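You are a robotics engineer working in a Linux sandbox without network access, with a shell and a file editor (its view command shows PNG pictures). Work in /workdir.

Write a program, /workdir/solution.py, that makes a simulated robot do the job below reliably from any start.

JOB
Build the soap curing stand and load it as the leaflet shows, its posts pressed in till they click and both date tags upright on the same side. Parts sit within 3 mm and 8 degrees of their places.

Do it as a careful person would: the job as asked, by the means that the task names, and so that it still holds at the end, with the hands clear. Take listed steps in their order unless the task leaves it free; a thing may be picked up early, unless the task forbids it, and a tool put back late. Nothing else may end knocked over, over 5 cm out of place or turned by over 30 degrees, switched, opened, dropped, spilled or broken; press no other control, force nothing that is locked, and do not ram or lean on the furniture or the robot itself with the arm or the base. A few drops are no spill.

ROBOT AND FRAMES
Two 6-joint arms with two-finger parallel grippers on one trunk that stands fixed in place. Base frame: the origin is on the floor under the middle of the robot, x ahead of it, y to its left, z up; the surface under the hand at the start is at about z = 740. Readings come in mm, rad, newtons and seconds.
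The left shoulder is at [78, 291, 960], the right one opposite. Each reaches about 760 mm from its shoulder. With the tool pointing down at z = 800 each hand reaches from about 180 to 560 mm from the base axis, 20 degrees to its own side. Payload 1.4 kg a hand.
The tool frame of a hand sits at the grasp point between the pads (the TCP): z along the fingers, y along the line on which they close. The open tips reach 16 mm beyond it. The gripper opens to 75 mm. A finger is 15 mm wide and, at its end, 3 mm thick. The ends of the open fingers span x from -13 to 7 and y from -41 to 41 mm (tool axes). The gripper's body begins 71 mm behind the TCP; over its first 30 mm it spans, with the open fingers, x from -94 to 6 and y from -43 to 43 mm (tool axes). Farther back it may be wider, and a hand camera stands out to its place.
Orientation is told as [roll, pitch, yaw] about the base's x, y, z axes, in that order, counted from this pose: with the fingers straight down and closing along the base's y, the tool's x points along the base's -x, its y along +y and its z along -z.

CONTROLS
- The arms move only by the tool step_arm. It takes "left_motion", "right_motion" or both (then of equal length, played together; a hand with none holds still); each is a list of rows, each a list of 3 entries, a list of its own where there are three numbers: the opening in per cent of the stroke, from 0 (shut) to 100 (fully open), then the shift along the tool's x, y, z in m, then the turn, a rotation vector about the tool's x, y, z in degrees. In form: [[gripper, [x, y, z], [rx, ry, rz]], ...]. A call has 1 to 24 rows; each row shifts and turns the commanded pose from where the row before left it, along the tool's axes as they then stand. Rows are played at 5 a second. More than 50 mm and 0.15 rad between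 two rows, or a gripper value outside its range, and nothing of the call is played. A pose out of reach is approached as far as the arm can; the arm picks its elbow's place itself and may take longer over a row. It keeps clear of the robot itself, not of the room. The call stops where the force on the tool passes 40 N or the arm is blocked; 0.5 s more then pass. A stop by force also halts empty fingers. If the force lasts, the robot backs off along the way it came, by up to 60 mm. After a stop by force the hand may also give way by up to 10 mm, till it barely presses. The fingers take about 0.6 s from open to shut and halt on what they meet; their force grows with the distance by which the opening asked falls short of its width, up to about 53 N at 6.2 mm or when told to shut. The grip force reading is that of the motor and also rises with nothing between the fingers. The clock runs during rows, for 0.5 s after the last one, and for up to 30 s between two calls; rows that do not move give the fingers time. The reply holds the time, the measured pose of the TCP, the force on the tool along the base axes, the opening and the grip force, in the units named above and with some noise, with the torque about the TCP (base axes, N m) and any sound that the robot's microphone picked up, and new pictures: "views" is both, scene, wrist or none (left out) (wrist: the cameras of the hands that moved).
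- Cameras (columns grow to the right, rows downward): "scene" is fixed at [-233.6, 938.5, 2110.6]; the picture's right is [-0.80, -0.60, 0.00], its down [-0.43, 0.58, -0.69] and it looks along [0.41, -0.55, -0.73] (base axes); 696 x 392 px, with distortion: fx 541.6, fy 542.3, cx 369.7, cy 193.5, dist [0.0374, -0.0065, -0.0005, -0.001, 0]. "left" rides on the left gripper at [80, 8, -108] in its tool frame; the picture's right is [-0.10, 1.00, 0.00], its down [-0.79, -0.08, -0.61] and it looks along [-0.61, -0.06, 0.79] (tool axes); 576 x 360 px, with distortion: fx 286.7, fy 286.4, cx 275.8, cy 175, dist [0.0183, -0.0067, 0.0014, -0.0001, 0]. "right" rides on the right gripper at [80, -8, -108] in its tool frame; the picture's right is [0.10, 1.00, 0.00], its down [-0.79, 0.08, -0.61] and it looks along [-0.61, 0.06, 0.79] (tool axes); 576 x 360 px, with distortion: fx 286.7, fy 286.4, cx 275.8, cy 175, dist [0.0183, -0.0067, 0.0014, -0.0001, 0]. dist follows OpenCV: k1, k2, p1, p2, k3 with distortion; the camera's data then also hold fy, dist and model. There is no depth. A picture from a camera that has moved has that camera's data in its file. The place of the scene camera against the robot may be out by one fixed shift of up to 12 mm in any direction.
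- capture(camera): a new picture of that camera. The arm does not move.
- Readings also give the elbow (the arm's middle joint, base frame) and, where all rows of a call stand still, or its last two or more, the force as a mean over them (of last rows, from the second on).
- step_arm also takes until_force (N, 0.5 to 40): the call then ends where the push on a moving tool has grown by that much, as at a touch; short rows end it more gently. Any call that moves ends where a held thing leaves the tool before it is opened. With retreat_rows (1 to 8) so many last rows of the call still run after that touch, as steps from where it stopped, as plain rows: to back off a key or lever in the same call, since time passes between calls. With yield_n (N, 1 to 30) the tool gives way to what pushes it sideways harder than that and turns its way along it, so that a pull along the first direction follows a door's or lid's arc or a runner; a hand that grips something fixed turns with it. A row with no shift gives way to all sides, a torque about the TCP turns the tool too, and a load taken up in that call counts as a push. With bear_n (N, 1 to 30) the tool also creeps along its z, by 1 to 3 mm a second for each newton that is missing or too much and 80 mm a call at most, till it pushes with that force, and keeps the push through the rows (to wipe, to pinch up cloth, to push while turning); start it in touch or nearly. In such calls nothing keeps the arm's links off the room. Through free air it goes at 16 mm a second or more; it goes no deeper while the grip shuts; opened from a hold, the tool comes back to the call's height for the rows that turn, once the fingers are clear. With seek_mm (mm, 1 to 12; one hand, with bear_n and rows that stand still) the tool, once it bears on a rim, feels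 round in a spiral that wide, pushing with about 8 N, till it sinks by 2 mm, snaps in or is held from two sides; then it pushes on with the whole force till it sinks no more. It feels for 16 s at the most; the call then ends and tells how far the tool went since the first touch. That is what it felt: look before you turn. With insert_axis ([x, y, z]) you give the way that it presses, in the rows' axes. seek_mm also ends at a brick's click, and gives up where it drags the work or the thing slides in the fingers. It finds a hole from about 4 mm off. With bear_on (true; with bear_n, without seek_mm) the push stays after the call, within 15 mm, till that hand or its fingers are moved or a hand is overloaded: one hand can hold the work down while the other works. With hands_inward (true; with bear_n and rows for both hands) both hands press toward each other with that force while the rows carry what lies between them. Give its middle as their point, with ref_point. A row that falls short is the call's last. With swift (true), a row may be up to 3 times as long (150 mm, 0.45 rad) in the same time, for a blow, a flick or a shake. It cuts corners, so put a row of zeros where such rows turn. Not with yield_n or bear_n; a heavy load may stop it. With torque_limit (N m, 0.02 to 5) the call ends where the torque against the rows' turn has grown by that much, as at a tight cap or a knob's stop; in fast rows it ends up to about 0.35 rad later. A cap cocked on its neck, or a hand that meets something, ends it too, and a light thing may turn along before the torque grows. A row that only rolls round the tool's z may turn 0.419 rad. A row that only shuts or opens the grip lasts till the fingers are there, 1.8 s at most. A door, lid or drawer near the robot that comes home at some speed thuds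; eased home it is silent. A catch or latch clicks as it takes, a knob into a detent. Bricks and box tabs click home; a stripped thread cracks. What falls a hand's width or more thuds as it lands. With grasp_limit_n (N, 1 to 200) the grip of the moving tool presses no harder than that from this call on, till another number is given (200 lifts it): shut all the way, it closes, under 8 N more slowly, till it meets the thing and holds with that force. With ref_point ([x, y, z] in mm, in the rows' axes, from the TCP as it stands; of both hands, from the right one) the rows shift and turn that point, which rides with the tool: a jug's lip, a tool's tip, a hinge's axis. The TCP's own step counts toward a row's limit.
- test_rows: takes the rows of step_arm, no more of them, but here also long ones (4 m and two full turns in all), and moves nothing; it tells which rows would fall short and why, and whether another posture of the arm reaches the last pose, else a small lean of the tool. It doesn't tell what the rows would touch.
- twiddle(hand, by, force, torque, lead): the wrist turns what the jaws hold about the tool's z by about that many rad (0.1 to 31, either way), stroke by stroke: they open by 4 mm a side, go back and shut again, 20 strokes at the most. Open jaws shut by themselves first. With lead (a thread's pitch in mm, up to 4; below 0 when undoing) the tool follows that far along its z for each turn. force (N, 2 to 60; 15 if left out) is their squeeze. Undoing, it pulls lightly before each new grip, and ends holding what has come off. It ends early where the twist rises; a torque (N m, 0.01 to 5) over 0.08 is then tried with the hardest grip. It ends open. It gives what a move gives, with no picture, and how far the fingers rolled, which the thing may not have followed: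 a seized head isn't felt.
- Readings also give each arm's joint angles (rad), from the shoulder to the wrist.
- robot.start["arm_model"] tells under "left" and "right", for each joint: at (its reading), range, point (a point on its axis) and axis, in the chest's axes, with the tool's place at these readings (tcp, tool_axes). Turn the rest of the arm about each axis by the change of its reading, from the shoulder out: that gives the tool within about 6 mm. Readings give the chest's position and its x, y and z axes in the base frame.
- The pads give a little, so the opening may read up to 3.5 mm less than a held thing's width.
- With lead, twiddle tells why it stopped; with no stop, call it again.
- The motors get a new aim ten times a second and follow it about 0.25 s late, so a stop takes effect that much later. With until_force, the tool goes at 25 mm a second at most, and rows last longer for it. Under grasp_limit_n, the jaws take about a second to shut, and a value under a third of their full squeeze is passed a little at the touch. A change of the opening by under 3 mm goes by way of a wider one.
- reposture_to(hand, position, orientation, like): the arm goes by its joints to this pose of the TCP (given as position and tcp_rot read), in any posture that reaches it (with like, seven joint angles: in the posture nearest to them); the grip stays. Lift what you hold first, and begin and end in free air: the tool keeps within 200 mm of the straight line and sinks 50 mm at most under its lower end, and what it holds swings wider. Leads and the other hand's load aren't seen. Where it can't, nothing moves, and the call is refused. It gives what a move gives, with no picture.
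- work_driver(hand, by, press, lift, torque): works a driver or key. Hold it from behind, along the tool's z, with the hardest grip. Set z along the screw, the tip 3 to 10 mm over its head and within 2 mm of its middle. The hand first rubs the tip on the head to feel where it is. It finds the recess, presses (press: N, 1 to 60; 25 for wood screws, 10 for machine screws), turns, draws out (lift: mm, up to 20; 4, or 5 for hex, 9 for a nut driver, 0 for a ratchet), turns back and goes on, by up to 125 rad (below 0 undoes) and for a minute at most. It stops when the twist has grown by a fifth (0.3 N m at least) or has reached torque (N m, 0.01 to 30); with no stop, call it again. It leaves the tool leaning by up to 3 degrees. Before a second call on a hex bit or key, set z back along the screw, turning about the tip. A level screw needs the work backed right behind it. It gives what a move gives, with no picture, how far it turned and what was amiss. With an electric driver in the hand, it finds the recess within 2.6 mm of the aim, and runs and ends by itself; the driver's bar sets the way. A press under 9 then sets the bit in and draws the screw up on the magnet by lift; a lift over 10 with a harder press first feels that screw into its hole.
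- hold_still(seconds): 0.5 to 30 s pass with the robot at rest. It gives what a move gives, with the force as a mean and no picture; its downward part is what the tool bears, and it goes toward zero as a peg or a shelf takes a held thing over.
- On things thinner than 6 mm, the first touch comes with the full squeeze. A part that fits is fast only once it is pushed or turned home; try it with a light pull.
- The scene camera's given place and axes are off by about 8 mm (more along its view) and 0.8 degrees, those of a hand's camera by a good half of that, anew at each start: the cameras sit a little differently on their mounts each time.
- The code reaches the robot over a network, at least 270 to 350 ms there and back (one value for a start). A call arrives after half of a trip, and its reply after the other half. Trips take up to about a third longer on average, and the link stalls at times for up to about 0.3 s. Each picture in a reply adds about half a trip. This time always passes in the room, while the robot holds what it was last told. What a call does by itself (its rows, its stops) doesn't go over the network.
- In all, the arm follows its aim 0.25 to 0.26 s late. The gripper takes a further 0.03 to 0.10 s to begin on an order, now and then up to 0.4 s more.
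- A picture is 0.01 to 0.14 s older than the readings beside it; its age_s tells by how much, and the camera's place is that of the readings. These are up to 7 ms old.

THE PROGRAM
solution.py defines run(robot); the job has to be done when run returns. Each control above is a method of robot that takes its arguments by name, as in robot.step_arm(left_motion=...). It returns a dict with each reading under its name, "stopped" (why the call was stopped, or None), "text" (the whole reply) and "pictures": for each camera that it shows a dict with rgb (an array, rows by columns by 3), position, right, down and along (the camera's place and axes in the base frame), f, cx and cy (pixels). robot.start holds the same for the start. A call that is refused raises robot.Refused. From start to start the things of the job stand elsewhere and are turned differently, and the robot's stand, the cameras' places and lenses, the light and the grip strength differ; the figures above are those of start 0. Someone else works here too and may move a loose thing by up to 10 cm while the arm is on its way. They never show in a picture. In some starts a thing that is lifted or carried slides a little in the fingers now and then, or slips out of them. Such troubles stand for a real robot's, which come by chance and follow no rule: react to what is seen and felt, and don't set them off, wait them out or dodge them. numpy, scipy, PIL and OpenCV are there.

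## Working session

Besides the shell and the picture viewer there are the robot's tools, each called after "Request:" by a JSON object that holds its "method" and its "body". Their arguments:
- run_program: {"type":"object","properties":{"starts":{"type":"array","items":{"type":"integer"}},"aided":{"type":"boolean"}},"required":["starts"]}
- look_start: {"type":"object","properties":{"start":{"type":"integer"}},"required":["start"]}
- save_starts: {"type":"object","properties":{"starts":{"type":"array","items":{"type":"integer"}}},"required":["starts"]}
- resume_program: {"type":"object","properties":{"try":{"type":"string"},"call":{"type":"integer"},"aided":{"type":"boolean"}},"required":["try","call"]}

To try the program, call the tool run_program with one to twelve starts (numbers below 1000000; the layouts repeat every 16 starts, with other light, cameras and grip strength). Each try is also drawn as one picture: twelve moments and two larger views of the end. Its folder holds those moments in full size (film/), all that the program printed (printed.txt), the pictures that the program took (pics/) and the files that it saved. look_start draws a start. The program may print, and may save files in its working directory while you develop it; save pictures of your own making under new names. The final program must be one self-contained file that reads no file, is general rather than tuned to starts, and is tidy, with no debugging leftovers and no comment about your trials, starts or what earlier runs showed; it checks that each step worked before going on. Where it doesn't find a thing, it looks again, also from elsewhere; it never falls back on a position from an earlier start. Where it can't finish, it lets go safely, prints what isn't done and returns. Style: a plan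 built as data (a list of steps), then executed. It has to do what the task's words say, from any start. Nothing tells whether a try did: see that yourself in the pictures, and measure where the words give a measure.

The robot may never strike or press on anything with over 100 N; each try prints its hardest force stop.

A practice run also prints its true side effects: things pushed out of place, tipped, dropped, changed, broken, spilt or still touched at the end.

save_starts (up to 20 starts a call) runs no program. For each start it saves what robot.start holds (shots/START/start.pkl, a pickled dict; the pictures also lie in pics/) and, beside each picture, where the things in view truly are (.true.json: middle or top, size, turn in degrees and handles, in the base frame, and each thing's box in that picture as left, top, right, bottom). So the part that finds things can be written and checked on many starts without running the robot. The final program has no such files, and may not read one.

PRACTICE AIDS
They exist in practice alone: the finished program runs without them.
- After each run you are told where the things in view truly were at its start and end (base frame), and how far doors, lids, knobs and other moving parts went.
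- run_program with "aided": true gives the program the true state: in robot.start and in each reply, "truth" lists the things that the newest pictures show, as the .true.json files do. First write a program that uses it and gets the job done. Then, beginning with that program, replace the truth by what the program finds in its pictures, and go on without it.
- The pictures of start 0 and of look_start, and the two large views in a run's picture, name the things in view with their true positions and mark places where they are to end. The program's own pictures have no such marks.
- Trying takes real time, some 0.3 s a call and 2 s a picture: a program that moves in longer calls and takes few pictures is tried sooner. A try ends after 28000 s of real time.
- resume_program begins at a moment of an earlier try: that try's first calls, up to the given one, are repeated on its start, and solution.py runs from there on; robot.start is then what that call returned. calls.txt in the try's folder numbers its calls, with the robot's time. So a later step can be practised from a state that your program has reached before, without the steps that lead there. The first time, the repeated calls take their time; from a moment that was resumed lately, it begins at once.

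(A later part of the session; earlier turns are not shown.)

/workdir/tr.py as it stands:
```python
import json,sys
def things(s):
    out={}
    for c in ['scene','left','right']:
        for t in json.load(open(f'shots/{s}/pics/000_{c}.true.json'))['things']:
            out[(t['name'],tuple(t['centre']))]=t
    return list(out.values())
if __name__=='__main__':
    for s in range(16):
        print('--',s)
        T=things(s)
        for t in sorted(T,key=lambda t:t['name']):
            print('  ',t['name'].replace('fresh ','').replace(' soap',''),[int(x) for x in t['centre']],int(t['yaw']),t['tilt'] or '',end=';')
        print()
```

```bash
cd /workdir; ls; wc -l src/*.py dev/*.py; sort -n /tmp/mem.txt | tail -2; ps aux | grep -i mem | head; ls runs
```

```text
dev
k0.py
mk.sh
pics
runs
shots
solution.py
src
start0
tr.py
v
   84 src/10_geometry.py
  162 src/20_arm.py
  115 src/25_shapes.py
  169 src/30_picture.py
  167 src/40_trays.py
   95 src/50_room.py
   24 dev/a1.py
    6 dev/a2.py
   22 dev/a3.py
   21 dev/a4.py
    9 dev/a5.py
   20 dev/a6.py
   18 dev/a7.py
   23 dev/cam.py
   18 dev/e1.py
   21 dev/e2.py
   30 dev/e3.py
   63 dev/e4.py
   26 dev/e5.py
   35 dev/edge.py
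   26 dev/head.py
   16 dev/kc.py
   53 dev/kin.py
   24 dev/lib.py
   15 dev/m1.py
   17 dev/m2.py
   72 dev/m3.py
   16 dev/m4.py
   75 dev/m5.py
   12 dev/m6.py
   19 dev/m7.py
   56 dev/reg.py
  102 dev/reg2.py
   16 dev/sheet.py
   34 dev/spy.py
   14 dev/zoom.py
 1695 total
912
919
USER       PID %CPU %MEM    VSZ   RSS TTY      STAT START   TIME COMMAND
agent     2607  0.0  0.0   4320  2712 ?        S    04:06   0:00 grep -i mem
002_start3
003_start0
004_start7
005_start0
005_start11
005_start14
005_start7
006_start7
007_start12
007_start13
007_start14
007_start15
007_start2
007_start3
007_start5
007_start6
007_start8
007_start9
```

```bash
cd /workdir; cat src/10_geometry.py src/20_arm.py src/25_shapes.py
```

```text
"""Builds the soap curing stand and loads it as the leaflet shows.

Lengths are in mm and poses are 4 x 4 matrices in the robot's base frame. Everything is
found with the two hand cameras. The job itself is the list PLAN at the end of the file.
"""
import itertools
from collections import namedtuple

import cv2
import numpy as np


class Trouble(Exception):
    """Something did not work as it should."""


# ------------------------------------------------------------------------------ geometry

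X, Y, Z = np.eye(3)
inverse = np.linalg.inv


def norm(vectors):
    return np.linalg.norm(vectors, axis=-1)


def unit(vectors):
    return vectors / (norm(vectors)[..., None] + 1e-12)


def shift(position):
    pose = np.eye(4)
    pose[:3, 3] = position
    return pose


def twist(step):
    """The pose of a step given as three shifts and a rotation vector in rad."""
    pose = shift(step[:3])
    pose[:3, :3] = cv2.Rodrigues(np.array(step[3:], float))[0]
    return pose


def turn(axis, degrees):
    return twist(np.r_[0, 0, 0, axis * np.radians(degrees)])


def difference(start, end):
    """The step that leads from one pose to another, in the axes of the first."""
    step = inverse(start) @ end
    return np.r_[step[:3, 3], cv2.Rodrigues(step[:3, :3].copy())[0].ravel()]


def apart(first, second):
    """Distance and angle in degrees between two poses."""
    step = difference(first, second)
    return norm(step[:3]), np.degrees(norm(step[3:]))


def carry(pose, points):
    """Points given in a frame, in the frame that its pose is given in."""
    return points @ pose[:3, :3].T + pose[:3, 3]


def heading(vector):
    return np.degrees(np.arctan2(vector[1], vector[0]))


def level(position, yaw):
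    return shift(position) @ turn(Z, yaw)


def hand_pose(position, yaw=0, lean=0, roll=0):
    """Fingers down, turned by yaw; a positive lean points them away from the camera."""
    return level(position, yaw) @ turn(X, roll) @ turn(Y, 180 - lean)


def straight(start, end, pace):
    """Poses on the straight way to end, at most pace mm apart."""
    step = difference(start, end)
    count = int(max(norm(step[:3]) / pace, norm(step[3:]) * 300 / pace)) + 1
    return [start @ twist(step * (k + 1) / count) for k in range(count)]


# ---------------------------------------------------------------------------------- arms

UPPER_ARM, FOREARM, FOREARM_BEND = 264.0, np.hypot(60, 245), np.arctan2(60, 245)
WRIST_LINK = 74.0
WRIST_TO_TCP = np.array([44.0, 0.0, 166.3])
JOINT_LOW = np.array([-2.58, -1.535, 0.035, -1.535, 0.035, -2.059])
JOINT_HIGH = np.array([3.01, 2.059, 3.05, 1.535, 3.106, 2.059])
STROKE = 75.0


def spin(axis, angle):
    """Rotation matrices about a coordinate axis (0, 1, 2) for an array of angles."""
    matrix = np.zeros(np.shape(angle) + (3, 3))
    first, second = (axis + 1) % 3, (axis + 2) % 3
    matrix[..., axis, axis] = 1
    matrix[..., first, first] = matrix[..., second, second] = np.cos(angle)
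    matrix[..., second, first] = np.sin(angle)
    matrix[..., first, second] = -np.sin(angle)
    return matrix


class Chain:
    """The kinematics of one arm as drawn. All methods take arrays of joints or poses."""

    def __init__(self, side):
        self.side = side
        self.shoulder = np.array([60.0, 300.0 * side, 960.0])
        self.flange = np.array([[1, 0, 0], [0, 0, -side], [0, side, 0]], float)

    def links(self, joints):
        """Elbow, end of the forearm and wrist."""
        azimuth = -self.side * joints[..., :1]
        pitch = np.cumsum(joints[..., 1:4], axis=-1) - [0, FOREARM_BEND, 0]
        lengths = np.array([UPPER_ARM, FOREARM, WRIST_LINK])
        out = 20 + np.cumsum(lengths * np.sin(pitch), axis=-1)
        up = np.cumsum(lengths * np.cos(pitch), axis=-1)
        return self.shoulder + np.stack([out * np.cos(azimuth), out * np.sin(azimuth), up], -1)

    def forward(self, joints):
        rotation = (spin(2, -self.side * joints[..., 0]) @ spin(1, joints[..., 1:4].sum(-1))
                    @ spin(0, -self.side * joints[..., 4]) @ spin(1, joints[..., 5]) @ self.flange)
        pose = np.zeros(joints.shape[:-1] + (4, 4))
        pose[..., :3, :3] = rotation
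        pose[..., :3, 3] = self.links(joints)[..., 2, :] + rotation @ WRIST_TO_TCP
        pose[..., 3, 3] = 1
        return pose

    def solve(self, pose):
        """The joints for a pose, and by how many mm the arm could stretch farther."""
        rotation = pose[..., :3, :3]
        wrist = pose[..., :3, 3] - rotation @ WRIST_TO_TCP - self.shoulder
        azimuth = np.arctan2(wrist[..., 1], wrist[..., 0])
        local = spin(2, -azimuth) @ rotation
        pitch = np.arctan2(local[..., 0, 2], local[..., 2, 2]) % (2 * np.pi)
        out = norm(wrist[..., :2]) - 20 - WRIST_LINK * np.sin(pitch)
        up = wrist[..., 2] - WRIST_LINK * np.cos(pitch)
        span = np.hypot(out, up)
        bend = np.arccos(np.clip((span ** 2 - UPPER_ARM ** 2 - FOREARM ** 2)
                                 / (2 * UPPER_ARM * FOREARM), -1, 1))
        upper = np.arctan2(out, up) - np.arctan2(FOREARM * np.sin(bend),
                                                 UPPER_ARM + FOREARM * np.cos(bend))
        elbow = bend + FOREARM_BEND
        local = spin(1, -pitch) @ local
        swing = np.arctan2(local[..., 2, 2], -self.side * local[..., 1, 2])
        local = spin(0, self.side * swing) @ local @ self.flange.T
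        joints = np.stack([-self.side * azimuth, upper, elbow, pitch - upper - elbow, swing,
                           np.arctan2(local[..., 0, 2], local[..., 0, 0])], -1)
        return joints, UPPER_ARM + FOREARM - span


def sag(joints):
    """How far the arm's own weight bends its joints, against a middling posture."""
    pitch = np.cumsum(joints[..., 1:4], axis=-1) - [0, FOREARM_BEND, 0]
    lever = np.sin(pitch)
    hand = (1.0 + 0.8 * np.sin(joints[..., 4])) * lever[..., 2]
    bent = np.zeros_like(joints)
    bent[..., 1] = 0.03 * (8.7 * lever[..., 0] + 5.2 * lever[..., 1] + hand - 10)
    bent[..., 2] = 0.2 * (5.2 * lever[..., 1] + hand - 5.5)
    bent[..., 3] = 0.35 * (hand - 0.7)
    return np.radians(bent)


class Arm:
    """One arm. Poses are true ones: the errors of its readings are taken out here.

    error holds the offsets of the six joints, the shift of the shoulder and the step by
    which the camera sits off its mount.
    """

    def __init__(self, robot, name, side):
        self.robot, self.name, self.side = robot, name, side
        self.chain = Chain(side)
        self.error = np.zeros(15)
        self.note(robot.start)
        self.mount = inverse(self.read) @ camera_pose(robot.start["pictures"][name])
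        self.fingertip = None
        self.opening = self.width
        self.load, self.hold = None, None

    def note(self, reply):
        roll, pitch, yaw = np.degrees(reply[self.name + "_tcp_rot"])
        self.read = (shift(reply[self.name + "_position"]) @ turn(Z, yaw) @ turn(Y, pitch)
                     @ turn(X, roll) @ turn(Y, 180))
        self.joints = self.chain.solve(self.read)[0]
        self.width = reply[self.name + "_gripper_width"]
        self.force = np.array(reply[self.name + "_contact_force"])

    def true(self, joints, error=None):
        error = self.error if error is None else error
        return shift(error[6:9]) @ self.chain.forward(joints + error[:6] + sag(joints))

    @property
    def pose(self):
        return self.true(self.joints)

    @property
    def eye(self):
        """The camera's pose in the tool frame."""
        return self.mount @ twist(self.error[9:])

    def solve(self, pose):
        """The joint readings for true poses, and the room left (below 0: out of reach)."""
        joints, stretch = self.chain.solve(shift(-self.error[6:9]) @ pose)
        joints = joints - self.error[:6]
        joints = joints - sag(joints)
        limits = np.minimum(joints - JOINT_LOW, JOINT_HIGH - joints).min(-1)
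        elbow = np.maximum(joints[..., 2] - FOREARM_BEND, 0)
        stretch = np.minimum(stretch, (UPPER_ARM + FOREARM) * (1 - np.cos(elbow / 2)))
        return joints, np.minimum(stretch - 4, 150 * (limits - 0.04))

    def play(self, way, **options):
        """Moves through a list of joint readings. Returns the last reply."""
        grip = float(np.clip(100 * self.opening / STROKE, 0, 100))
        rows, last = [], self.read
        for joints in way:
            aim = self.read if joints is None else self.chain.forward(joints)
            for pose in straight(last, aim, 43):
                step = difference(last, pose)
                rows.append([grip, (step[:3] / 1000).tolist(), np.degrees(step[3:]).tolist()])
                last = pose
        for first in range(0, len(rows), 24):
            reply = self.robot.step_arm(**{self.name + "_motion": rows[first:first + 24]}, **options)
            self.note(reply)
            if reply["stopped"]:
                break
        return reply

    def slide(self, pose, pace=20, **options):
        """Moves in a straight line."""
        joints, room = self.solve(np.array(straight(self.pose, pose, pace)))
        if room[-1] < -3:
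            raise Trouble("out of reach")
        return self.play(joints, **options)

    def look(self):
        return Picture(self.robot.capture(camera=self.name)["pictures"][self.name], self)

    def grip(self, opening, squeeze=None):
        self.opening = opening
        return self.play([None], **({} if squeeze is None else {"grasp_limit_n": squeeze}))


# -------------------------------------------------------------------------------- shapes
# An edge sample is a row of a point, the normals of its two faces and a kind.

OUTLINE, RIM = 0, 1
Shape = namedtuple("Shape", "edges boxes rounding")
TABLE_Z, MAT_Z = 740.0, 746.0
POCKETS_Y = (121.1, 78.6, 36.05, -36.05, -78.6, -121.1)
HOLES = {"back left": (34, 162.1), "back right": (34, -162.1),
         "front left": (-34, 162.1), "front right": (-34, -162.1)}
SLOT_X, POCKET_DEPTH, SLOT_DEPTH = -36.1, 12.0, 12.0
TRAY_TOP = {"base": 30.0, "deck": 20.0}
PLATE_TOP = {"base": 18.0, "deck": 8.0}
SOAP_HALF, TAG_HALF = np.array([35.0, 11.0, 25.0]), np.array([1.5, 20.0, 20.0])
POST_BODY, POST_PEG = 82.0, 12.0


def edge(start, end, face, other, kind, spacing):
    start, end = np.array(start, float), np.array(end, float)
    length = norm(end - start)
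    count = max(1, int(length / spacing))
    margin = min(1.0 / length, 0.5)
    along = margin + (np.arange(count) + 0.5) / count * (1 - 2 * margin)
    return np.c_[start + (end - start) * along[:, None], np.tile(np.r_[face, other, kind], (count, 1))]


def box_edges(centre, half, spacing):
    found = []
    for k, a, b in itertools.product(range(3), (-1, 1), (-1, 1)):
        along, face, other = np.eye(3)[k], a * np.eye(3)[k - 1], b * np.eye(3)[k - 2]
        middle = centre + (face + other) * half
        found.append(edge(middle - along * half, middle + along * half, face, other, OUTLINE, spacing))
    return np.vstack(found)


def recess_edges(centre, half, spacing):
    return np.vstack([edge(centre + (out - along) * half, centre + (out + along) * half, Z, -out, RIM, spacing)
                      for out, along in ((X, Y), (-X, Y), (Y, X), (-Y, X))])


def spokes(count):
    angle = np.arange(count) * 2 * np.pi / count
    return np.c_[np.cos(angle), np.sin(angle), np.zeros(count)]


def tray_shape(name):
    plate, top = PLATE_TOP[name], TRAY_TOP[name]
    boxes = [(plate / 2 * Z, np.array([50, 178, plate / 2])), (top / 2 * Z, np.array([46, 141, top / 2]))]
    edges = [box_edges(centre, half, 8) for centre, half in boxes]
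    edges += [recess_edges(np.array([0, y, top]), np.array([36.3, 12.3, 0]), 5.5) for y in POCKETS_Y]
    edges.append(recess_edges(np.array([SLOT_X, 0, top]), np.array([2.1, 21, 0]), 4))
    for x, y in HOLES.values():
        out = spokes(12)
        edges.append(np.c_[[x, y, plate] + out * (6.0 if name == "deck" else 5.4),
                           np.tile(Z, (12, 1)), -out, np.full(12, RIM)])
    if name == "deck":
        boxes.append((39 * Z, np.array([25.0, 5.0, 19.0])))
    return Shape(np.vstack(edges), boxes, 0.0)


def block_shape(half, rounding, spacing):
    return Shape(box_edges(np.zeros(3), half - rounding, spacing), [(np.zeros(3), half)], rounding)


def post_shape():
    """A post about its middle: chamfered peg below, pointed peg above."""
    end = POST_BODY / 2
    parts = [[(0, -end - POST_PEG), (3.6, -end - POST_PEG), (5, -end - POST_PEG + 2), (5, -end)],
             [(0, -end), (9, -end), (9, end), (0, end)],
             [(5, end), (5, end + 7), (2.8, end + POST_PEG), (0, end + POST_PEG)]]
    edges = []
    for part, out in itertools.product(parts, spokes(16)):
        sides = [carry(turn(Z, half), out) for half in (-11.25, 11.25)]
        before = None
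        for (r0, z0), (r1, z1) in zip(part, part[1:]):
            face, *facets = (unit(radial * (z1 - z0) - Z * (r1 - r0)) for radial in [out] + sides)
            if z1 > z0:
                edges.append(edge(out * r0 + Z * z0, out * r1 + Z * z1, *facets, OUTLINE, 3))
            if before is not None:
                edges.append(np.r_[out * r0 + Z * z0, before, face, OUTLINE][None])
            before = face
    boxes = [(np.zeros(3), np.array([8.0, 8.0, end])), (np.zeros(3), np.array([4.0, 4.0, end + POST_PEG]))]
    return Shape(np.vstack(edges), boxes, 0.0)


SHAPES = {"base": tray_shape("base"), "deck": tray_shape("deck"), "post": post_shape(),
          "soap": block_shape(SOAP_HALF, 1.2, 3.5), "tag": block_shape(TAG_HALF, 0.3, 2.5)}


def finger_points(opening):
    """Points on the outlines of both fingers, in the tool frame."""
    points = []
    for z, thickness in ((16, 2.5), (6, 3.5), (-4, 5), (-15, 6.7), (-27, 12), (-40, 18), (-53, 24), (-71, 24)):
        far = -7 - (16 - z)
        for x in np.linspace(7.5, far, 2 + int((16 - z) / 17)):
            points += [(x, side * (opening / 2 + out), z) for side in (-1, 1) for out in (0, thickness)]
    return np.array(points)


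class Thing:
    """A part of the job: its kind (a key of SHAPES), colour and last known pose."""

    def __init__(self, kind, colour, pose):
        self.kind, self.colour, self.pose = kind, colour, pose
        self.shape = SHAPES[kind]
        self.seat = None

    @property
    def position(self):
        return self.pose[:3, 3]

    @property
    def name(self):
        return self.kind if self.colour == "wood" or self.kind == "base" else f"{self.colour} {self.kind}"
```

```bash
cd /workdir; cat src/30_picture.py src/40_trays.py
```

```text
# ------------------------------------------------------------------------------ pictures

def camera_pose(shot):
    left, _, right = np.linalg.svd(np.array([shot["right"], shot["down"], shot["along"]]).T)
    pose = shift(shot["position"])
    pose[:3, :3] = left @ right
    return pose


class Picture:
    """A picture of a hand camera, with the pose that it was taken from."""

    def __init__(self, shot, arm):
        self.arm, self.width = arm, arm.width
        self.joints = arm.chain.solve(camera_pose(shot) @ inverse(arm.mount))[0]
        self.rgb = cv2.GaussianBlur(np.asarray(shot["rgb"], np.uint8), (0, 0), 0.6)
        self.focal = np.array([shot["f"], shot.get("fy", shot["f"])])
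        self.centre = np.array([shot["cx"], shot["cy"]])
        self.dist = np.array(shot.get("dist", np.zeros(5)), float)
        self.size = np.array(self.rgb.shape[1::-1])
        self.update()

    def update(self):
        """Works out the camera's pose, and which pixels the hand covers."""
        self.tool = self.arm.true(self.joints)
        self.pose = self.tool @ self.arm.eye
        self.hand = np.zeros(self.rgb.shape[:2], np.uint8)
        fingers = finger_points(self.width + 0.01)
        body = np.array(list(itertools.product((7, -94), (-46, 46), (-66, -100))), float)
        for part in (fingers[fingers[:, 1] > 0], fingers[fingers[:, 1] < 0], body):
            pixels = self.project(carry(self.tool, part))
            cv2.fillConvexPoly(self.hand, cv2.convexHull(pixels.round().astype(np.int32)), 1)
        self.hand = cv2.dilate(self.hand, np.ones((9, 9), np.uint8))

    def local(self, points):
        return (points - self.pose[:3, 3]) @ self.pose[:3, :3]

    def project(self, points):
        local = self.local(points)
        x, y = np.moveaxis(local[..., :2] / np.maximum(local[..., 2:], 1), -1, 0).clip(-4, 4)
        k1, k2, p1, p2 = self.dist[:4]
        r2 = np.minimum(x * x + y * y, 2)
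        radial = 1 + k1 * r2 + k2 * r2 * r2
        return self.centre + self.focal * np.stack([x * radial + 2 * p1 * x * y + p2 * (r2 + 2 * x * x),
                                                    y * radial + p1 * (r2 + 2 * y * y) + 2 * p2 * x * y], -1)

    def sees(self, points, pixels):
        """Which points lie in the picture and not behind the hand."""
        inside = np.all((pixels > 2) & (pixels < self.size - 3), -1) & (self.local(points)[..., 2] > 20)
        whole = np.where(inside[..., None], pixels, 0).round().astype(int)
        in_tool = (points - self.tool[:3, 3]) @ self.tool[:3, :3]
        between = (abs(in_tool[..., 1]) < self.width / 2 + 2) & (self.width > 14) & (in_tool[..., 2] > -60)
        return inside & ((self.hand[whole[..., 1], whole[..., 0]] == 0) | (in_tool[..., 0] > 9) | between)

    def colours(self, pixels):
        """The colours at a two-dimensional array of pixels."""
        pixels = pixels.astype(np.float32)
        return cv2.remap(self.rgb, pixels[..., 0], pixels[..., 1], cv2.INTER_LINEAR,
                         borderMode=cv2.BORDER_REPLICATE).astype(np.float32)


def hidden(eye, points, boxes, inset=0.3):
    """Which points have one of the boxes between them and the eye."""
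    found = np.zeros(len(points), bool)
    way = eye - points + 1e-9
    for centre, half in boxes:
        low, high = (centre - half + inset - points) / way, (centre + half - inset - points) / way
        enter, leave = np.minimum(low, high).max(1), np.maximum(low, high).min(1)
        found |= (leave > np.maximum(enter, 0)) & (enter < 1)
    return found


def visible_edges(picture, thing, pose, others=()):
    """Points on the edges that the picture shows of a thing, their outward normals and kinds."""
    edges, boxes, rounding = thing.shape
    eye = carry(inverse(pose), picture.pose[:3, 3])
    way = eye - edges[:, :3]
    front, back = (way * edges[:, 3:6]).sum(1) > 0, (way * edges[:, 6:9]).sum(1) > 0
    edges = edges[np.where(edges[:, 9] == RIM, front, front != back)]
    points, kinds = edges[:, :3], edges[:, 9]
    normals = unit(np.cross(np.cross(edges[:, 3:6], edges[:, 6:9]), points - eye))
    outward = edges[:, 6:9] + edges[:, 3:6] * (kinds == OUTLINE)[:, None]
    normals *= np.sign((normals * outward).sum(1))[:, None]
    points = points + rounding * normals
    keep = np.ones(len(points), bool)
    if thing.kind in TRAY_TOP:
        keep = ~hidden(eye, points, boxes) & ((kinds == RIM) | ~hidden(2 * points - eye, points, boxes))
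    points, normals, kinds = carry(pose, points[keep]), normals[keep] @ pose[:3, :3].T, kinds[keep]
    keep = picture.sees(points, picture.project(points))
    for other in others:
        back = inverse(other.pose)
        keep &= ~hidden(carry(back, picture.pose[:3, 3]), carry(back, points), other.shape.boxes)
    return points[keep], normals[keep], kinds[keep]


def likeness(rgb, thing, kinds):
    """A measure that is higher on the thing's side of each kind of edge."""
    red, blue = np.log(rgb[..., 0] + 10), np.log(rgb[..., 2] + 10)
    return red - blue * (kinds == OUTLINE)[:, None]


def match_edges(picture, thing, points, normals, kinds, reach):
    """How far outward each edge lies from where it is expected (pixels), and how clear it is."""
    across = unit((normals @ picture.pose[:3, :3])[:, :2])
    steps = np.arange(-reach - 1, reach + 1.01, 0.5)
    line = picture.project(points)[:, None] + across[:, None] * steps[:, None]
    along = across[:, None, ::-1] * [1.3, -1.3]
    rgb = sum(picture.colours(line + k * along) for k in (-1, 0, 1)) / 3
    like = likeness(rgb, thing, kinds)
    drop = like[:, :-4] - like[:, 4:]
    slope = norm(rgb[:, 2:] - rgb[:, :-2])
    peak = (slope[:, 1:-1] >= slope[:, :-2]) & (slope[:, 1:-1] > slope[:, 2:])
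    merit = peak * np.sqrt(drop.clip(0, 0.5)) * np.exp(-0.8 * (steps[2:-2] / reach) ** 2)
    best, rows = merit.argmax(1), np.arange(len(points))
    before, top, after = (slope[rows, best + k] for k in range(3))
    offset = steps[best + 2] + 0.25 * (before - after) / np.minimum(before - 2 * top + after, -1e-6)
    clear = np.clip((drop[rows, best] - 0.02) / 0.1, 0, 1) * (merit.max(1) > 0)
    return offset.clip(-reach, reach), clear


Fit = namedtuple("Fit", "pose support samples information")


def moved(pose, step):
    """A pose shifted and turned about its own origin, both along the base frame's axes."""
    return shift(pose[:3, 3] + step[:3]) @ twist(np.r_[0, 0, 0, step[3:]]) @ shift(-pose[:3, 3]) @ pose


def step_between(start, end):
    return np.r_[end[:3, 3] - start[:3, 3], cv2.Rodrigues(end[:3, :3] @ start[:3, :3].T)[0].ravel()]


def spread(along, degrees, axes=np.eye(3)):
    """The information matrix of a pose known to so many mm and degrees along the given axes."""
    sigma = np.r_[np.broadcast_to(along, 3), np.radians(np.broadcast_to(degrees, 3))]
    both = np.kron(np.eye(2), axes)
    return both @ np.diag(sigma ** -2.0) @ both.T


def fit_edges(pictures, thing, start, prior, reaches, others=(), expected=None):
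    """Moves the thing's model from start onto its edges in the pictures.

    prior holds it to the expected pose. support counts the edge samples that then agree.
    """
    pose, expected = start, start if expected is None else expected
    for reach in reaches:
        rows, offsets, weights = [np.zeros((0, 6))], [[]], [[]]
        for picture in pictures:
            points, normals, kinds = visible_edges(picture, thing, pose, others)
            if len(points):
                offset, clear = match_edges(picture, thing, points, normals, kinds, reach)
                scale = picture.focal[0] / picture.local(points)[:, 2] / norm((normals @ picture.pose[:3, :3])[:, :2])
                rows.append(np.c_[normals, np.cross(points - pose[:3, 3], normals)] * scale[:, None])
                offsets.append(offset)
                weights.append(clear)
        rows, offsets, weights = np.vstack(rows), np.concatenate(offsets), np.concatenate(weights)
        astray, step = step_between(expected, pose), np.zeros(6)
        for k in range(4):
            weighted = rows.T * (0.3 * weights / (1 + ((offsets - rows @ step) * (2 + k) / reach) ** 2))
            step = np.linalg.solve(weighted @ rows + prior, weighted @ offsets - prior @ astray)
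        pose = moved(pose, step)
    agreed = weights * np.exp(-0.5 * ((offsets - rows @ step) / max(0.6, 0.25 * reach)) ** 2)
    return Fit(pose, agreed.sum(), len(agreed), weighted @ rows)


def share(fit):
    return fit.support / max(fit.samples, 12)


# ----------------------------------------------------- the trays, and calibration by them

def floor_plan(corner, size, cell, height):
    """A level grid of points; rows run along x and columns along y."""
    xs, ys = (corner[k] + cell * np.arange(int(size[k] / cell)) for k in (0, 1))
    return np.stack(np.meshgrid(xs, ys, [height], indexing="ij"), -1)[:, :, 0]


def patch(half, yaw, cell, size):
    """A turned rectangle as a filter kernel for such a grid."""
    points = floor_plan((-size * cell, -size * cell), [(2 * size + 1.5) * cell] * 2, cell, 0)
    local = abs(points @ turn(Z, yaw)[:3, :2])
    return np.clip((np.array(half[:2]) - local) / cell + 0.5, 0, 1).prod(-1).astype(np.float32)


def spot_trays(picture):
    """Finds base and deck as long wooden patches and fits them. The darker one is the base."""
    cell = 5.0
    grid = floor_plan((200, -650), (560, 1100), cell, MAT_Z + 20)
    pixels = picture.project(grid)
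    rgb, seen = picture.colours(pixels) + 10, picture.sees(grid, pixels).astype(np.float32)
    warmth = np.log(rgb[..., 0] / rgb[..., 2])
    wooden = np.tanh((warmth - np.percentile(warmth[seen > 0], 20) - 0.35) * 6).astype(np.float32) * seen
    yaws, scores = np.arange(-24, 25, 4), []
    for yaw in yaws:
        inner, outer = patch((46, 172), yaw, cell, 44), patch((76, 210), yaw, cell, 44)
        ring = outer - patch((60, 190), yaw, cell, 44)
        scores.append(cv2.filter2D(wooden, -1, inner / inner.sum() - ring / ring.sum(), borderType=0))
    best, best_yaw, found = np.max(scores, 0), np.argmax(scores, 0), []
    for _ in range(4):
        cell_at = np.unravel_index(best.argmax(), best.shape)
        guess = level(np.r_[grid[cell_at][:2], MAT_Z], yaws[best_yaw[cell_at]])
        inside = np.all(abs(carry(inverse(guess), grid)[..., :2]) < (45, 170), -1) & (seen > 0)
        best[np.all(abs(carry(inverse(guess), grid)[..., :2]) < (80, 200), -1)] = -9
        for kind in TRAY_TOP:
            thing = Thing(kind, "wood", guess)
            fit = max((fit_edges([picture], thing, guess @ shift((x, y, 0)), spread(30, 5), (12, 9, 6, 4, 3, 2))
                       for x in (-7, 7) for y in (-24, -8, 8, 24)), key=lambda fit: fit.support)
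            thing.pose = fit.pose
            if share(fit) > 0.55 and fit.support > 120 and inside.any():
                found.append((thing, fit.support, np.median(rgb[inside][:, 1])))
    pairs = [(base, deck) for base, deck in itertools.permutations(found, 2)
             if (base[0].kind, deck[0].kind) == ("base", "deck") and base[2] < 0.8 * deck[2]]
    if not pairs:
        return None
    base, deck = max(pairs, key=lambda pair: pair[0][1] + pair[1][1])
    return base[0], deck[0]


def sight_trays(picture, trays):
    """Fits the trays in a picture whose camera may point several degrees off."""
    logs = np.log(picture.rgb.astype(np.float32) + 10)
    maps = []
    for channel in (logs[..., 0] - logs[..., 2], logs[..., 0]):
        right, down = (cv2.Sobel(channel, -1, k, 1 - k) / 4 for k in (1, 0))
        for cos, sin, _ in spokes(12).tolist():
            fall = (-(right * cos + down * sin) - abs(right * sin - down * cos) - 0.02).clip(0, 0.12)
            maps.append(cv2.GaussianBlur(cv2.dilate(fall, np.ones((5, 5))), (0, 0), 1.5)[::2, ::2])
    maps = np.pad(np.array(maps), ((0, 0), (60, 60), (60, 60)))
    samples = [visible_edges(picture, tray, tray.pose) for tray in trays]
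    points, normals, kinds = (np.concatenate(part)[::3] for part in zip(*samples))
    camera, steps, tried = picture.pose, np.arange(-4, 5, 1), []
    for right, down, roll in itertools.product(range(-48, 49, 16), range(-48, 49, 16), range(-6, 7, 2)):
        picture.pose = camera @ twist(np.r_[0, 0, 0, np.array([down, right]) / picture.focal, np.radians(roll)])
        across = normals @ picture.pose[:3, :3]
        layer = (np.round(np.arctan2(across[:, 1], across[:, 0]) * 6 / np.pi) % 12 + 12 * kinds).astype(int)
        at = (picture.project(points) / 2).round().clip(-50, picture.size // 2 + 50).astype(int) + 60
        votes = maps[layer[:, None, None], at[:, 1, None, None] + steps[:, None], at[:, 0, None, None] + steps].sum(0)
        row, column = np.unravel_index(votes.argmax(), votes.shape)
        rest = np.array([steps[row], -steps[column]]) * 2 / picture.focal
        tried.append((votes.max(), picture.pose @ twist(np.r_[0, 0, 0, rest, 0])))
    picture.pose = camera
    starts = [camera @ inverse(pose) for _, pose in sorted(tried, key=lambda trial: -trial[0])[:4]]
    return [max((fit_edges([picture], tray, start @ tray.pose, spread(15, 2), (10, 7, 5, 3, 2, 2))
                 for start in starts), key=lambda fit: fit.support) for tray in trays]


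FINGERTIP = np.array([7.5, 0.0, 12.7])


def find_fingertip(pictures):
    """Where the camera sees the shut fingers' tip: their outline is in all its pictures."""
    edges = 0
    for picture in pictures:
        logs = np.log(picture.rgb.astype(np.float32) + 10)
        edges += np.minimum(np.hypot(norm(cv2.Sobel(logs, -1, 1, 0)), norm(cv2.Sobel(logs, -1, 0, 1))), 3)
    flank = [(0, side * (2.2 + 0.152 * back), -back) for back in range(2, 23) for side in (-1, 1)]
    outline = FINGERTIP + np.array(flank + [(0, y, 0) for y in np.linspace(-1, 1, 9)])
    pixels = picture.project(carry(picture.tool, np.vstack([outline, outline * (1, 0, 1) - 3 * Z, FINGERTIP])))
    offset = np.zeros(2)
    for step, count, calm in ((1.0, 24, 1), (0.1, 15, 0)):
        tries = offset + step * np.array(list(itertools.product(range(-count, count + 1), repeat=2)))
        at = (pixels[None, :-1] + tries[:, None]).astype(np.float32)
        on, within = np.split(cv2.remap(edges, at[..., 0], at[..., 1], cv2.INTER_CUBIC), 2, axis=1)
        offset = tries[(on.sum(1) - calm * within.sum(1)).argmax()]
    return (pixels[-1] + offset - picture.centre) / picture.focal


Sighting = namedtuple("Sighting", "picture tray in_camera weight")
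ERROR_SIGMA = np.r_[np.radians([0.3, 0.3, 0.3, 4, 4, 4]), 30, 30, 30, 5, 5, 5, np.radians([0.5] * 3)]


def sighting(picture, tray, fit):
    """A tray's pose as one camera saw it, weighted in the tray's own axes."""
    axes = np.kron(np.eye(2), fit.pose[:3, :3])
    variance = inverse(axes.T @ fit.information @ axes + spread(50, 10)) + inverse(spread(0.6, 0.15))
    return Sighting(picture, tray, inverse(picture.pose) @ fit.pose, np.linalg.cholesky(inverse(variance)).T)


def calibrate(arms, trays, sightings):
    """Fits the arms' errors and the trays' places so that all sightings agree."""
    def apply(values):
        for k, arm in enumerate(arms):
            arm.error = values[15 * k:15 * k + 15]
        for tray, (x, y, yaw) in zip(trays, values[30:].reshape(-1, 3)):
            tray.pose = level((x, y, MAT_Z), yaw)

    def misfit(seen):
        arm = seen.picture.arm
        return seen.weight @ difference(seen.tray.pose, arm.true(seen.picture.joints) @ arm.eye @ seen.in_camera)

    def belief(arm):
        """The errors are small, and nearly cancel at the TCP in front of the shoulder."""
        ahead = hand_pose(arm.chain.shoulder + (340, 0, -60))
        astray = arm.true(arm.chain.solve(ahead)[0])[:3, 3] - ahead[:3, 3]
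        tip = carry(inverse(arm.eye), FINGERTIP)
        tip_astray = [] if arm.fingertip is None else (tip[:2] / tip[2] - arm.fingertip) / (0.002, 0.004)
        return np.r_[arm.error / ERROR_SIGMA, astray / (1.5, 3, 1.5), tip_astray]

    def residuals(values):
        apply(values)
        return np.concatenate([misfit(seen) for seen in sightings] + [belief(arm) for arm in arms])

    values = np.r_[arms[0].error, arms[1].error,
                   np.ravel([(*tray.position[:2], heading(tray.pose[:3, 0])) for tray in trays])]
    probes = np.diag(np.r_[ERROR_SIGMA, ERROR_SIGMA, np.ones(3 * len(trays))] * 1e-3)
    for k in range(6):
        now = residuals(values)
        if k % 3 == 0:
            slopes = np.array([residuals(values + probe) - now for probe in probes]).T
        weights = np.ones(len(now))
        sizes = norm(now[:6 * len(sightings)].reshape(-1, 6))
        weights[:6 * len(sightings)] = np.repeat(1 / (1 + (sizes / max(4, 2 * np.median(sizes))) ** 2), 6)
        values = values - probes @ np.linalg.solve(slopes.T * weights @ slopes, slopes.T * weights @ now)
    apply(values)
    return np.array([norm(misfit(seen)) for seen in sightings])


def face_slot(tray, pictures):
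    """Turns the tray's frame round if the pictures show its slot on the other side."""
    darkness = []
    for side in (1, -1):
        lines = np.array([[(side * (SLOT_X + x), y, TRAY_TOP[tray.kind]) for y in range(-16, 17, 4)]
                          for x in (-6, -1, 0, 1, 6)], float)
        ratios = []
        for picture in pictures:
            points = carry(tray.pose, lines)
            pixels = picture.project(points)
            if picture.sees(points, pixels).all():
                light = np.median(picture.colours(pixels)[..., 0], 1) + 5
                ratios.append(light[1:4].min() / light[[0, 4]].min())
        darkness.append(np.median(ratios) if ratios else 0.9)
    if darkness[1] < darkness[0]:
        tray.pose = tray.pose @ turn(Z, 180)
    return darkness
```

```bash
cd /workdir; cat src/50_room.py dev/spy.py dev/lib.py dev/e5.py dev/tr.py dev/sheet.py
```

```text
# ------------------------------------------------------------------------- keeping clear

def hand_balls(opening):
    """The hand as balls (x, y, z, radius) in the tool frame."""
    body = [(x, y, z, 13) for x in np.linspace(-83, -4, 5) for y in (-33, -11, 11, 33) for z in (-76, -96)]
    motor = [(-44, 0, -122, 42), (-44, 0, -160, 42)]
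    camera = [(87, 0, -117, 22)] + [(x, 0, -112, 10) for x in (18, 36, 54)]
    fingers = finger_points(opening)
    return np.vstack([np.c_[fingers, np.zeros(len(fingers))], body, motor, camera])


def surface_points(thing, spacing=14):
    """Points over the boxes of a thing, in its own frame."""
    points = []
    for centre, half in thing.shape.boxes:
        grid = np.array(list(itertools.product(*(np.linspace(-1, 1, 2 + int(2 * h / spacing)) for h in half))))
        points.append(centre + half * grid[abs(grid).max(1) == 1])
    return np.vstack(points)


class Obstacles:
    """Boxes to keep clear of, above the table."""

    def __init__(self, things, fixtures=()):
        boxes = [(thing.pose @ shift(centre), half) for thing in things for centre, half in thing.shape.boxes]
        poses, halves = zip(*(boxes + list(fixtures)))
        self.poses, self.halves = np.array(poses), np.array(halves, float)
        self.extent = (abs(self.poses[:, :3, :3]) @ self.halves[..., None])[..., 0]

    def gaps(self, points, radii=0.0, far=40.0):
        """How far each ball stays from the nearest box, up to far."""
        gaps = np.full(points.shape[:-1], far)
        radii = np.broadcast_to(radii, gaps.shape)
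        for pose, half, extent in zip(self.poses, self.halves, self.extent):
            near = (abs(points - pose[:3, 3]) - extent).max(-1) < far + radii
            if near.any():
                beyond = abs((points[near] - pose[:3, 3]) @ pose[:3, :3]) - half
                gap = norm(np.maximum(beyond, 0)) + np.minimum(beyond.max(1), 0) - radii[near]
                gaps[near] = np.minimum(gaps[near], gap)
        return gaps

    def clearance(self, arm, joints, balls):
        """The smallest gap of the hand and forearm for each row of joint readings."""
        tools = arm.true(joints)
        points = balls[:, :3] @ np.swapaxes(tools[:, :3, :3], 1, 2) + tools[:, None, :3, 3]
        links = arm.chain.links(joints + arm.error[:6]) + arm.error[6:9]
        forearm = links[:, 1:2] + (links[:, :1] - links[:, 1:2]) * np.array([[0], [0.25], [0.5]])
        radii = np.r_[balls[:, 3], 45, 45, 45]
        return self.gaps(np.concatenate([points, forearm], 1), radii).min(1)


def raised(arm, joints, height, pull):
    """Joints that take the tool up to a height and nearer to the shoulder, as far as they can."""
    pose = arm.chain.forward(joints)
    inward = unit((arm.chain.shoulder - pose[:3, 3]) * (1, 1, 0))
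    joints = arm.chain.solve(shift(max(0, height - pose[2, 3]) * Z + pull * inward) @ pose)[0]
    joints = joints + max(0, FOREARM_BEND + 0.45 - joints[2]) * np.array([0, -0.5, 1, -0.5, 0, 0])
    return np.clip(joints, JOINT_LOW + 0.07, JOINT_HIGH - 0.07)


def eased(arm, corners, pace):
    """Joint readings along the corners, in rows that start and end gently, and the way gone."""
    fine = np.vstack([np.linspace(a, b, 30) for a, b in zip(corners, corners[1:])])
    poses = arm.chain.forward(fine)
    turned = np.linalg.norm(np.diff(poses[:, :3, :3], axis=0), axis=(1, 2)) * 215
    gone = np.r_[0, np.cumsum(np.maximum(norm(np.diff(poses[:, :3, 3], axis=0)), turned))]
    marks = [0.0]
    while marks[-1] < gone[-1] or len(marks) == 1:
        marks.append(min(gone[-1], marks[-1] + min(pace, 12 + marks[-1], 6 + 0.5 * (gone[-1] - marks[-1]))))
    return np.stack([np.interp(marks, gone, column) for column in fine.T], 1), np.array(marks)


def route(arm, goal, obstacles, margin=22):
    """The lowest way to the goal joints that keeps the hand and its load clear of things."""
    balls = hand_balls(max(arm.width, arm.opening))
    if arm.load:
        points = carry(arm.hold, surface_points(arm.load))
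        balls = np.vstack([balls, np.c_[points, np.zeros(len(points))]])
    best = None
    for height, pull in ((0, 0), (880, 0), (920, 0), (960, 0), (960, 70), (1010, 0), (1010, 70), (1070, 100)):
        vias = [raised(arm, end, height, pull) for end in (arm.joints, goal)] if height else []
        way, gone = eased(arm, [arm.joints] + vias + [goal], 32 if arm.load else 40)
        gaps = obstacles.clearance(arm, np.vstack([way, (way[1:] + way[:-1]) / 2]), balls)
        gone = np.r_[gone, (gone[1:] + gone[:-1]) / 2]
        wanted = np.minimum(gaps[0] + 0.15 * gone, gaps[len(way) - 1] + 0.15 * (gone.max() - gone)) - 2
        lack = (np.minimum(wanted, margin) - gaps).max()
        if best is None or lack < best[0]:
            best = lack, way[1:], gaps.min() - min(gaps[0], gaps[len(way) - 1], 4)
        if lack <= 0:
            break
    if best[2] < -3:
        raise Trouble("no free way")
    return best[1]




import pickle, time, os, traceback
np.set_printoptions(precision=1, suppress=True, linewidth=200)
cv2.setNumThreads(1)
LOG = open("log.txt", "w") if os.path.basename(os.path.dirname(os.getcwd())) == "runs" else None


def say(*a):
    print(*a, file=LOG, flush=True)


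def packed(r):
    r = dict(r); r["pictures"] = {h: {**p, "rgb": cv2.imencode(".png", np.asarray(p["rgb"], np.uint8))[1]} for h, p in r.get("pictures", {}).items()}
    return r


class Spy:
    def __init__(s, robot):
        s.r = robot; s.start = robot.start; s.Refused = robot.Refused; s.n = 0; s.t0 = time.time(); s.truth = None
        s.f = open("log.pkl", "wb"); pickle.dump(packed(s.start), s.f)

    def __getattr__(s, name):
        def call(**k):
            r = getattr(s.r, name)(**k); s.n += 1; pickle.dump((name, k, packed(r)), s.f); s.f.flush()
            if r.get("truth"): s.truth = r["truth"]
            if name != "capture":
                h = "left" if "left_motion" in k else "right"
                say("   #%d t%.0f/%.0f/%.0f %s n%d" % (s.n, r["time_s"], time.time() - s.t0, time.process_time(), h[0], len(k.get(h + "_motion", []))),
                    " ".join("%s=%s" % (a[:5], b) for a, b in k.items() if "motion" not in a),
                    np.array(r[h + "_position"]), "F", np.array(r[h + "_contact_force"]), "w", r[h + "_gripper_width"], r[h + "_finger_force"], (r["stopped"] or "")[:110], r.get("heard") or "")
            else: say("   #%d picture %s" % (s.n, k["camera"]))
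            return r
        return call
import sys,pickle,glob,time,os;sys.path.insert(0,'/workdir/dev')
exec(compile(''.join(open(f).read() for f in sorted(glob.glob('/workdir/src/*.py'))),'/workdir/v/built.py','exec'))
open('/workdir/v/built.py','w').write(''.join(open(f).read() for f in sorted(glob.glob('/workdir/src/*.py'))))
np.set_printoptions(precision=2,suppress=True,linewidth=190)
from sheet import sheet
def arms_of(st):
    class R: start=st
    return {h:Arm(R,h,k) for h,k in (('left',1),('right',-1))}
def overlay(p,things,k=2,im=None,others=()):
    if im is None: im=cv2.resize(p.rgb,None,fx=k,fy=k,interpolation=cv2.INTER_CUBIC)
    for t in things:
        pts=visible_edges(p,t,t.pose,others)[0]
        for u in p.project(pts): cv2.circle(im,tuple(int(v) for v in np.round((u+.5)*k-.5)),1 if k>2 else 0,(0,255,255),-1)
    return im
def handline(p,im,k=2):
    m=cv2.resize(p.hand,None,fx=k,fy=k);cs,_=cv2.findContours(m,cv2.RETR_LIST,cv2.CHAIN_APPROX_NONE);cv2.drawContours(im,cs,-1,(255,0,255),1);return im
def unpack(r):
    r['pictures']={h:{**p,'rgb':cv2.imdecode(p['rgb'],1)} for h,p in r['pictures'].items()};return r
def readlog(d):
    f=open(d+'/log.pkl','rb');st=unpack(pickle.load(f));L=[]
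    while True:
        try: n,k,r=pickle.load(f)
        except Exception: return st,L
        L.append((n,k,unpack(r)))

VIEWS=((-200,120,990,-10,0,0),(-120,230,930,-75,10,0),(-190,40,920,-15,35,10),(-110,-60,950,65,0,0),(-150,150,925,-20,-15,-12),(-230,100,940,-40,25,-15),
       (-200,400,1000,0,0,0),(-60,250,1000,45,0,0),(-60,430,980,-45,5,0),(-170,200,1000,70,0,0))
def run(robot):
    R=Spy(robot);A=[Arm(R,'right',-1),Arm(R,'left',1)]
    O=Obstacles([],[(shift((500,0,740)),(800,1200,6)),(shift((0,0,450)),(155,600,455))])
    def go(a,M): a.play(route(a,a.solve(M)[0],O))
    def park(a): a.opening=0;go(a,hand_pose((230,a.side*470,1020),a.side*30))
    try:
        park(A[1]);a=A[0];a.opening=0;go(a,hand_pose((300,-150,1010)));p=a.look();trays=spot_trays(p);say([(x.position,heading(x.pose[:3,0])) for x in trays])
        S=[sighting(p,x,f) for x,f in zip(trays,sight_trays(p,trays))];calibrate(A,trays,S);P=[p]
        for a in A:
            for x,y,z,yaw,lean,roll in VIEWS:
                at=np.array([trays[0].position[0]+x,trays[0].position[1]+a.side*y,z]);home=np.array([330,a.side*200,940])
                for k in np.linspace(0,1,11):
                    M=hand_pose(at+(home-at)*k,a.side*yaw,lean,a.side*roll)
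                    if a.solve(M)[1]>3: break
                else: say('skip');continue
                go(a,M);p=a.look();P.append(p);F=sight_trays(p,trays);say(k,[(round(share(f),2),f.samples) for f in F])
                S+=[sighting(p,x,f) for x,f in zip(trays,F) if share(f)>.6 and f.support>90];calibrate(A,trays,S)
            a.fingertip=find_fingertip([p for p in P if p.arm is a]);m=calibrate(A,trays,S);park(a)
        for p in P: p.update()
        say(m,[face_slot(x,P) for x in trays],[(x.position,heading(x.pose[:3,0])) for x in trays])
        pickle.dump(([a.error for a in A],[x.pose for x in trays]),open('cal.pkl','wb'))
        print('max misfit',m.max().round(1),[(x.position[:2],round(heading(x.pose[:3,0]),1)) for x in trays])
    except Exception: say(traceback.format_exc());print(traceback.format_exc()[-300:])
import sys
from PIL import Image,ImageDraw
def sheet(files,out,cols=2,scale=1.0,rot=True,crop=None):
    ims=[]
    for f in files:
        im=Image.open(f).convert('RGB') if isinstance(f,str) else Image.fromarray(f)
        if rot and not (isinstance(f,str) and 'scene' in f): im=im.rotate(180)
        if crop: im=im.crop(crop)
        im=im.resize((int(im.width*scale),int(im.height*scale)),Image.LANCZOS)
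        ImageDraw.Draw(im).text((3,3),f.split('/')[-1] if isinstance(f,str) else str(len(ims)),fill=(0,255,255));ims.append(im)
    w=max(i.width for i in ims);h=max(i.height for i in ims)
    W=Image.new('RGB',(w*cols,h*((len(ims)+cols-1)//cols)))
    for i,im in enumerate(ims): W.paste(im,(i%cols*w,i//cols*h))
    W.save(out)
if __name__=='__main__':
    sheet(sys.argv[3:],'v/a.png',int(sys.argv[1]),float(sys.argv[2]))cat: dev/tr.py: No such file or directory
```

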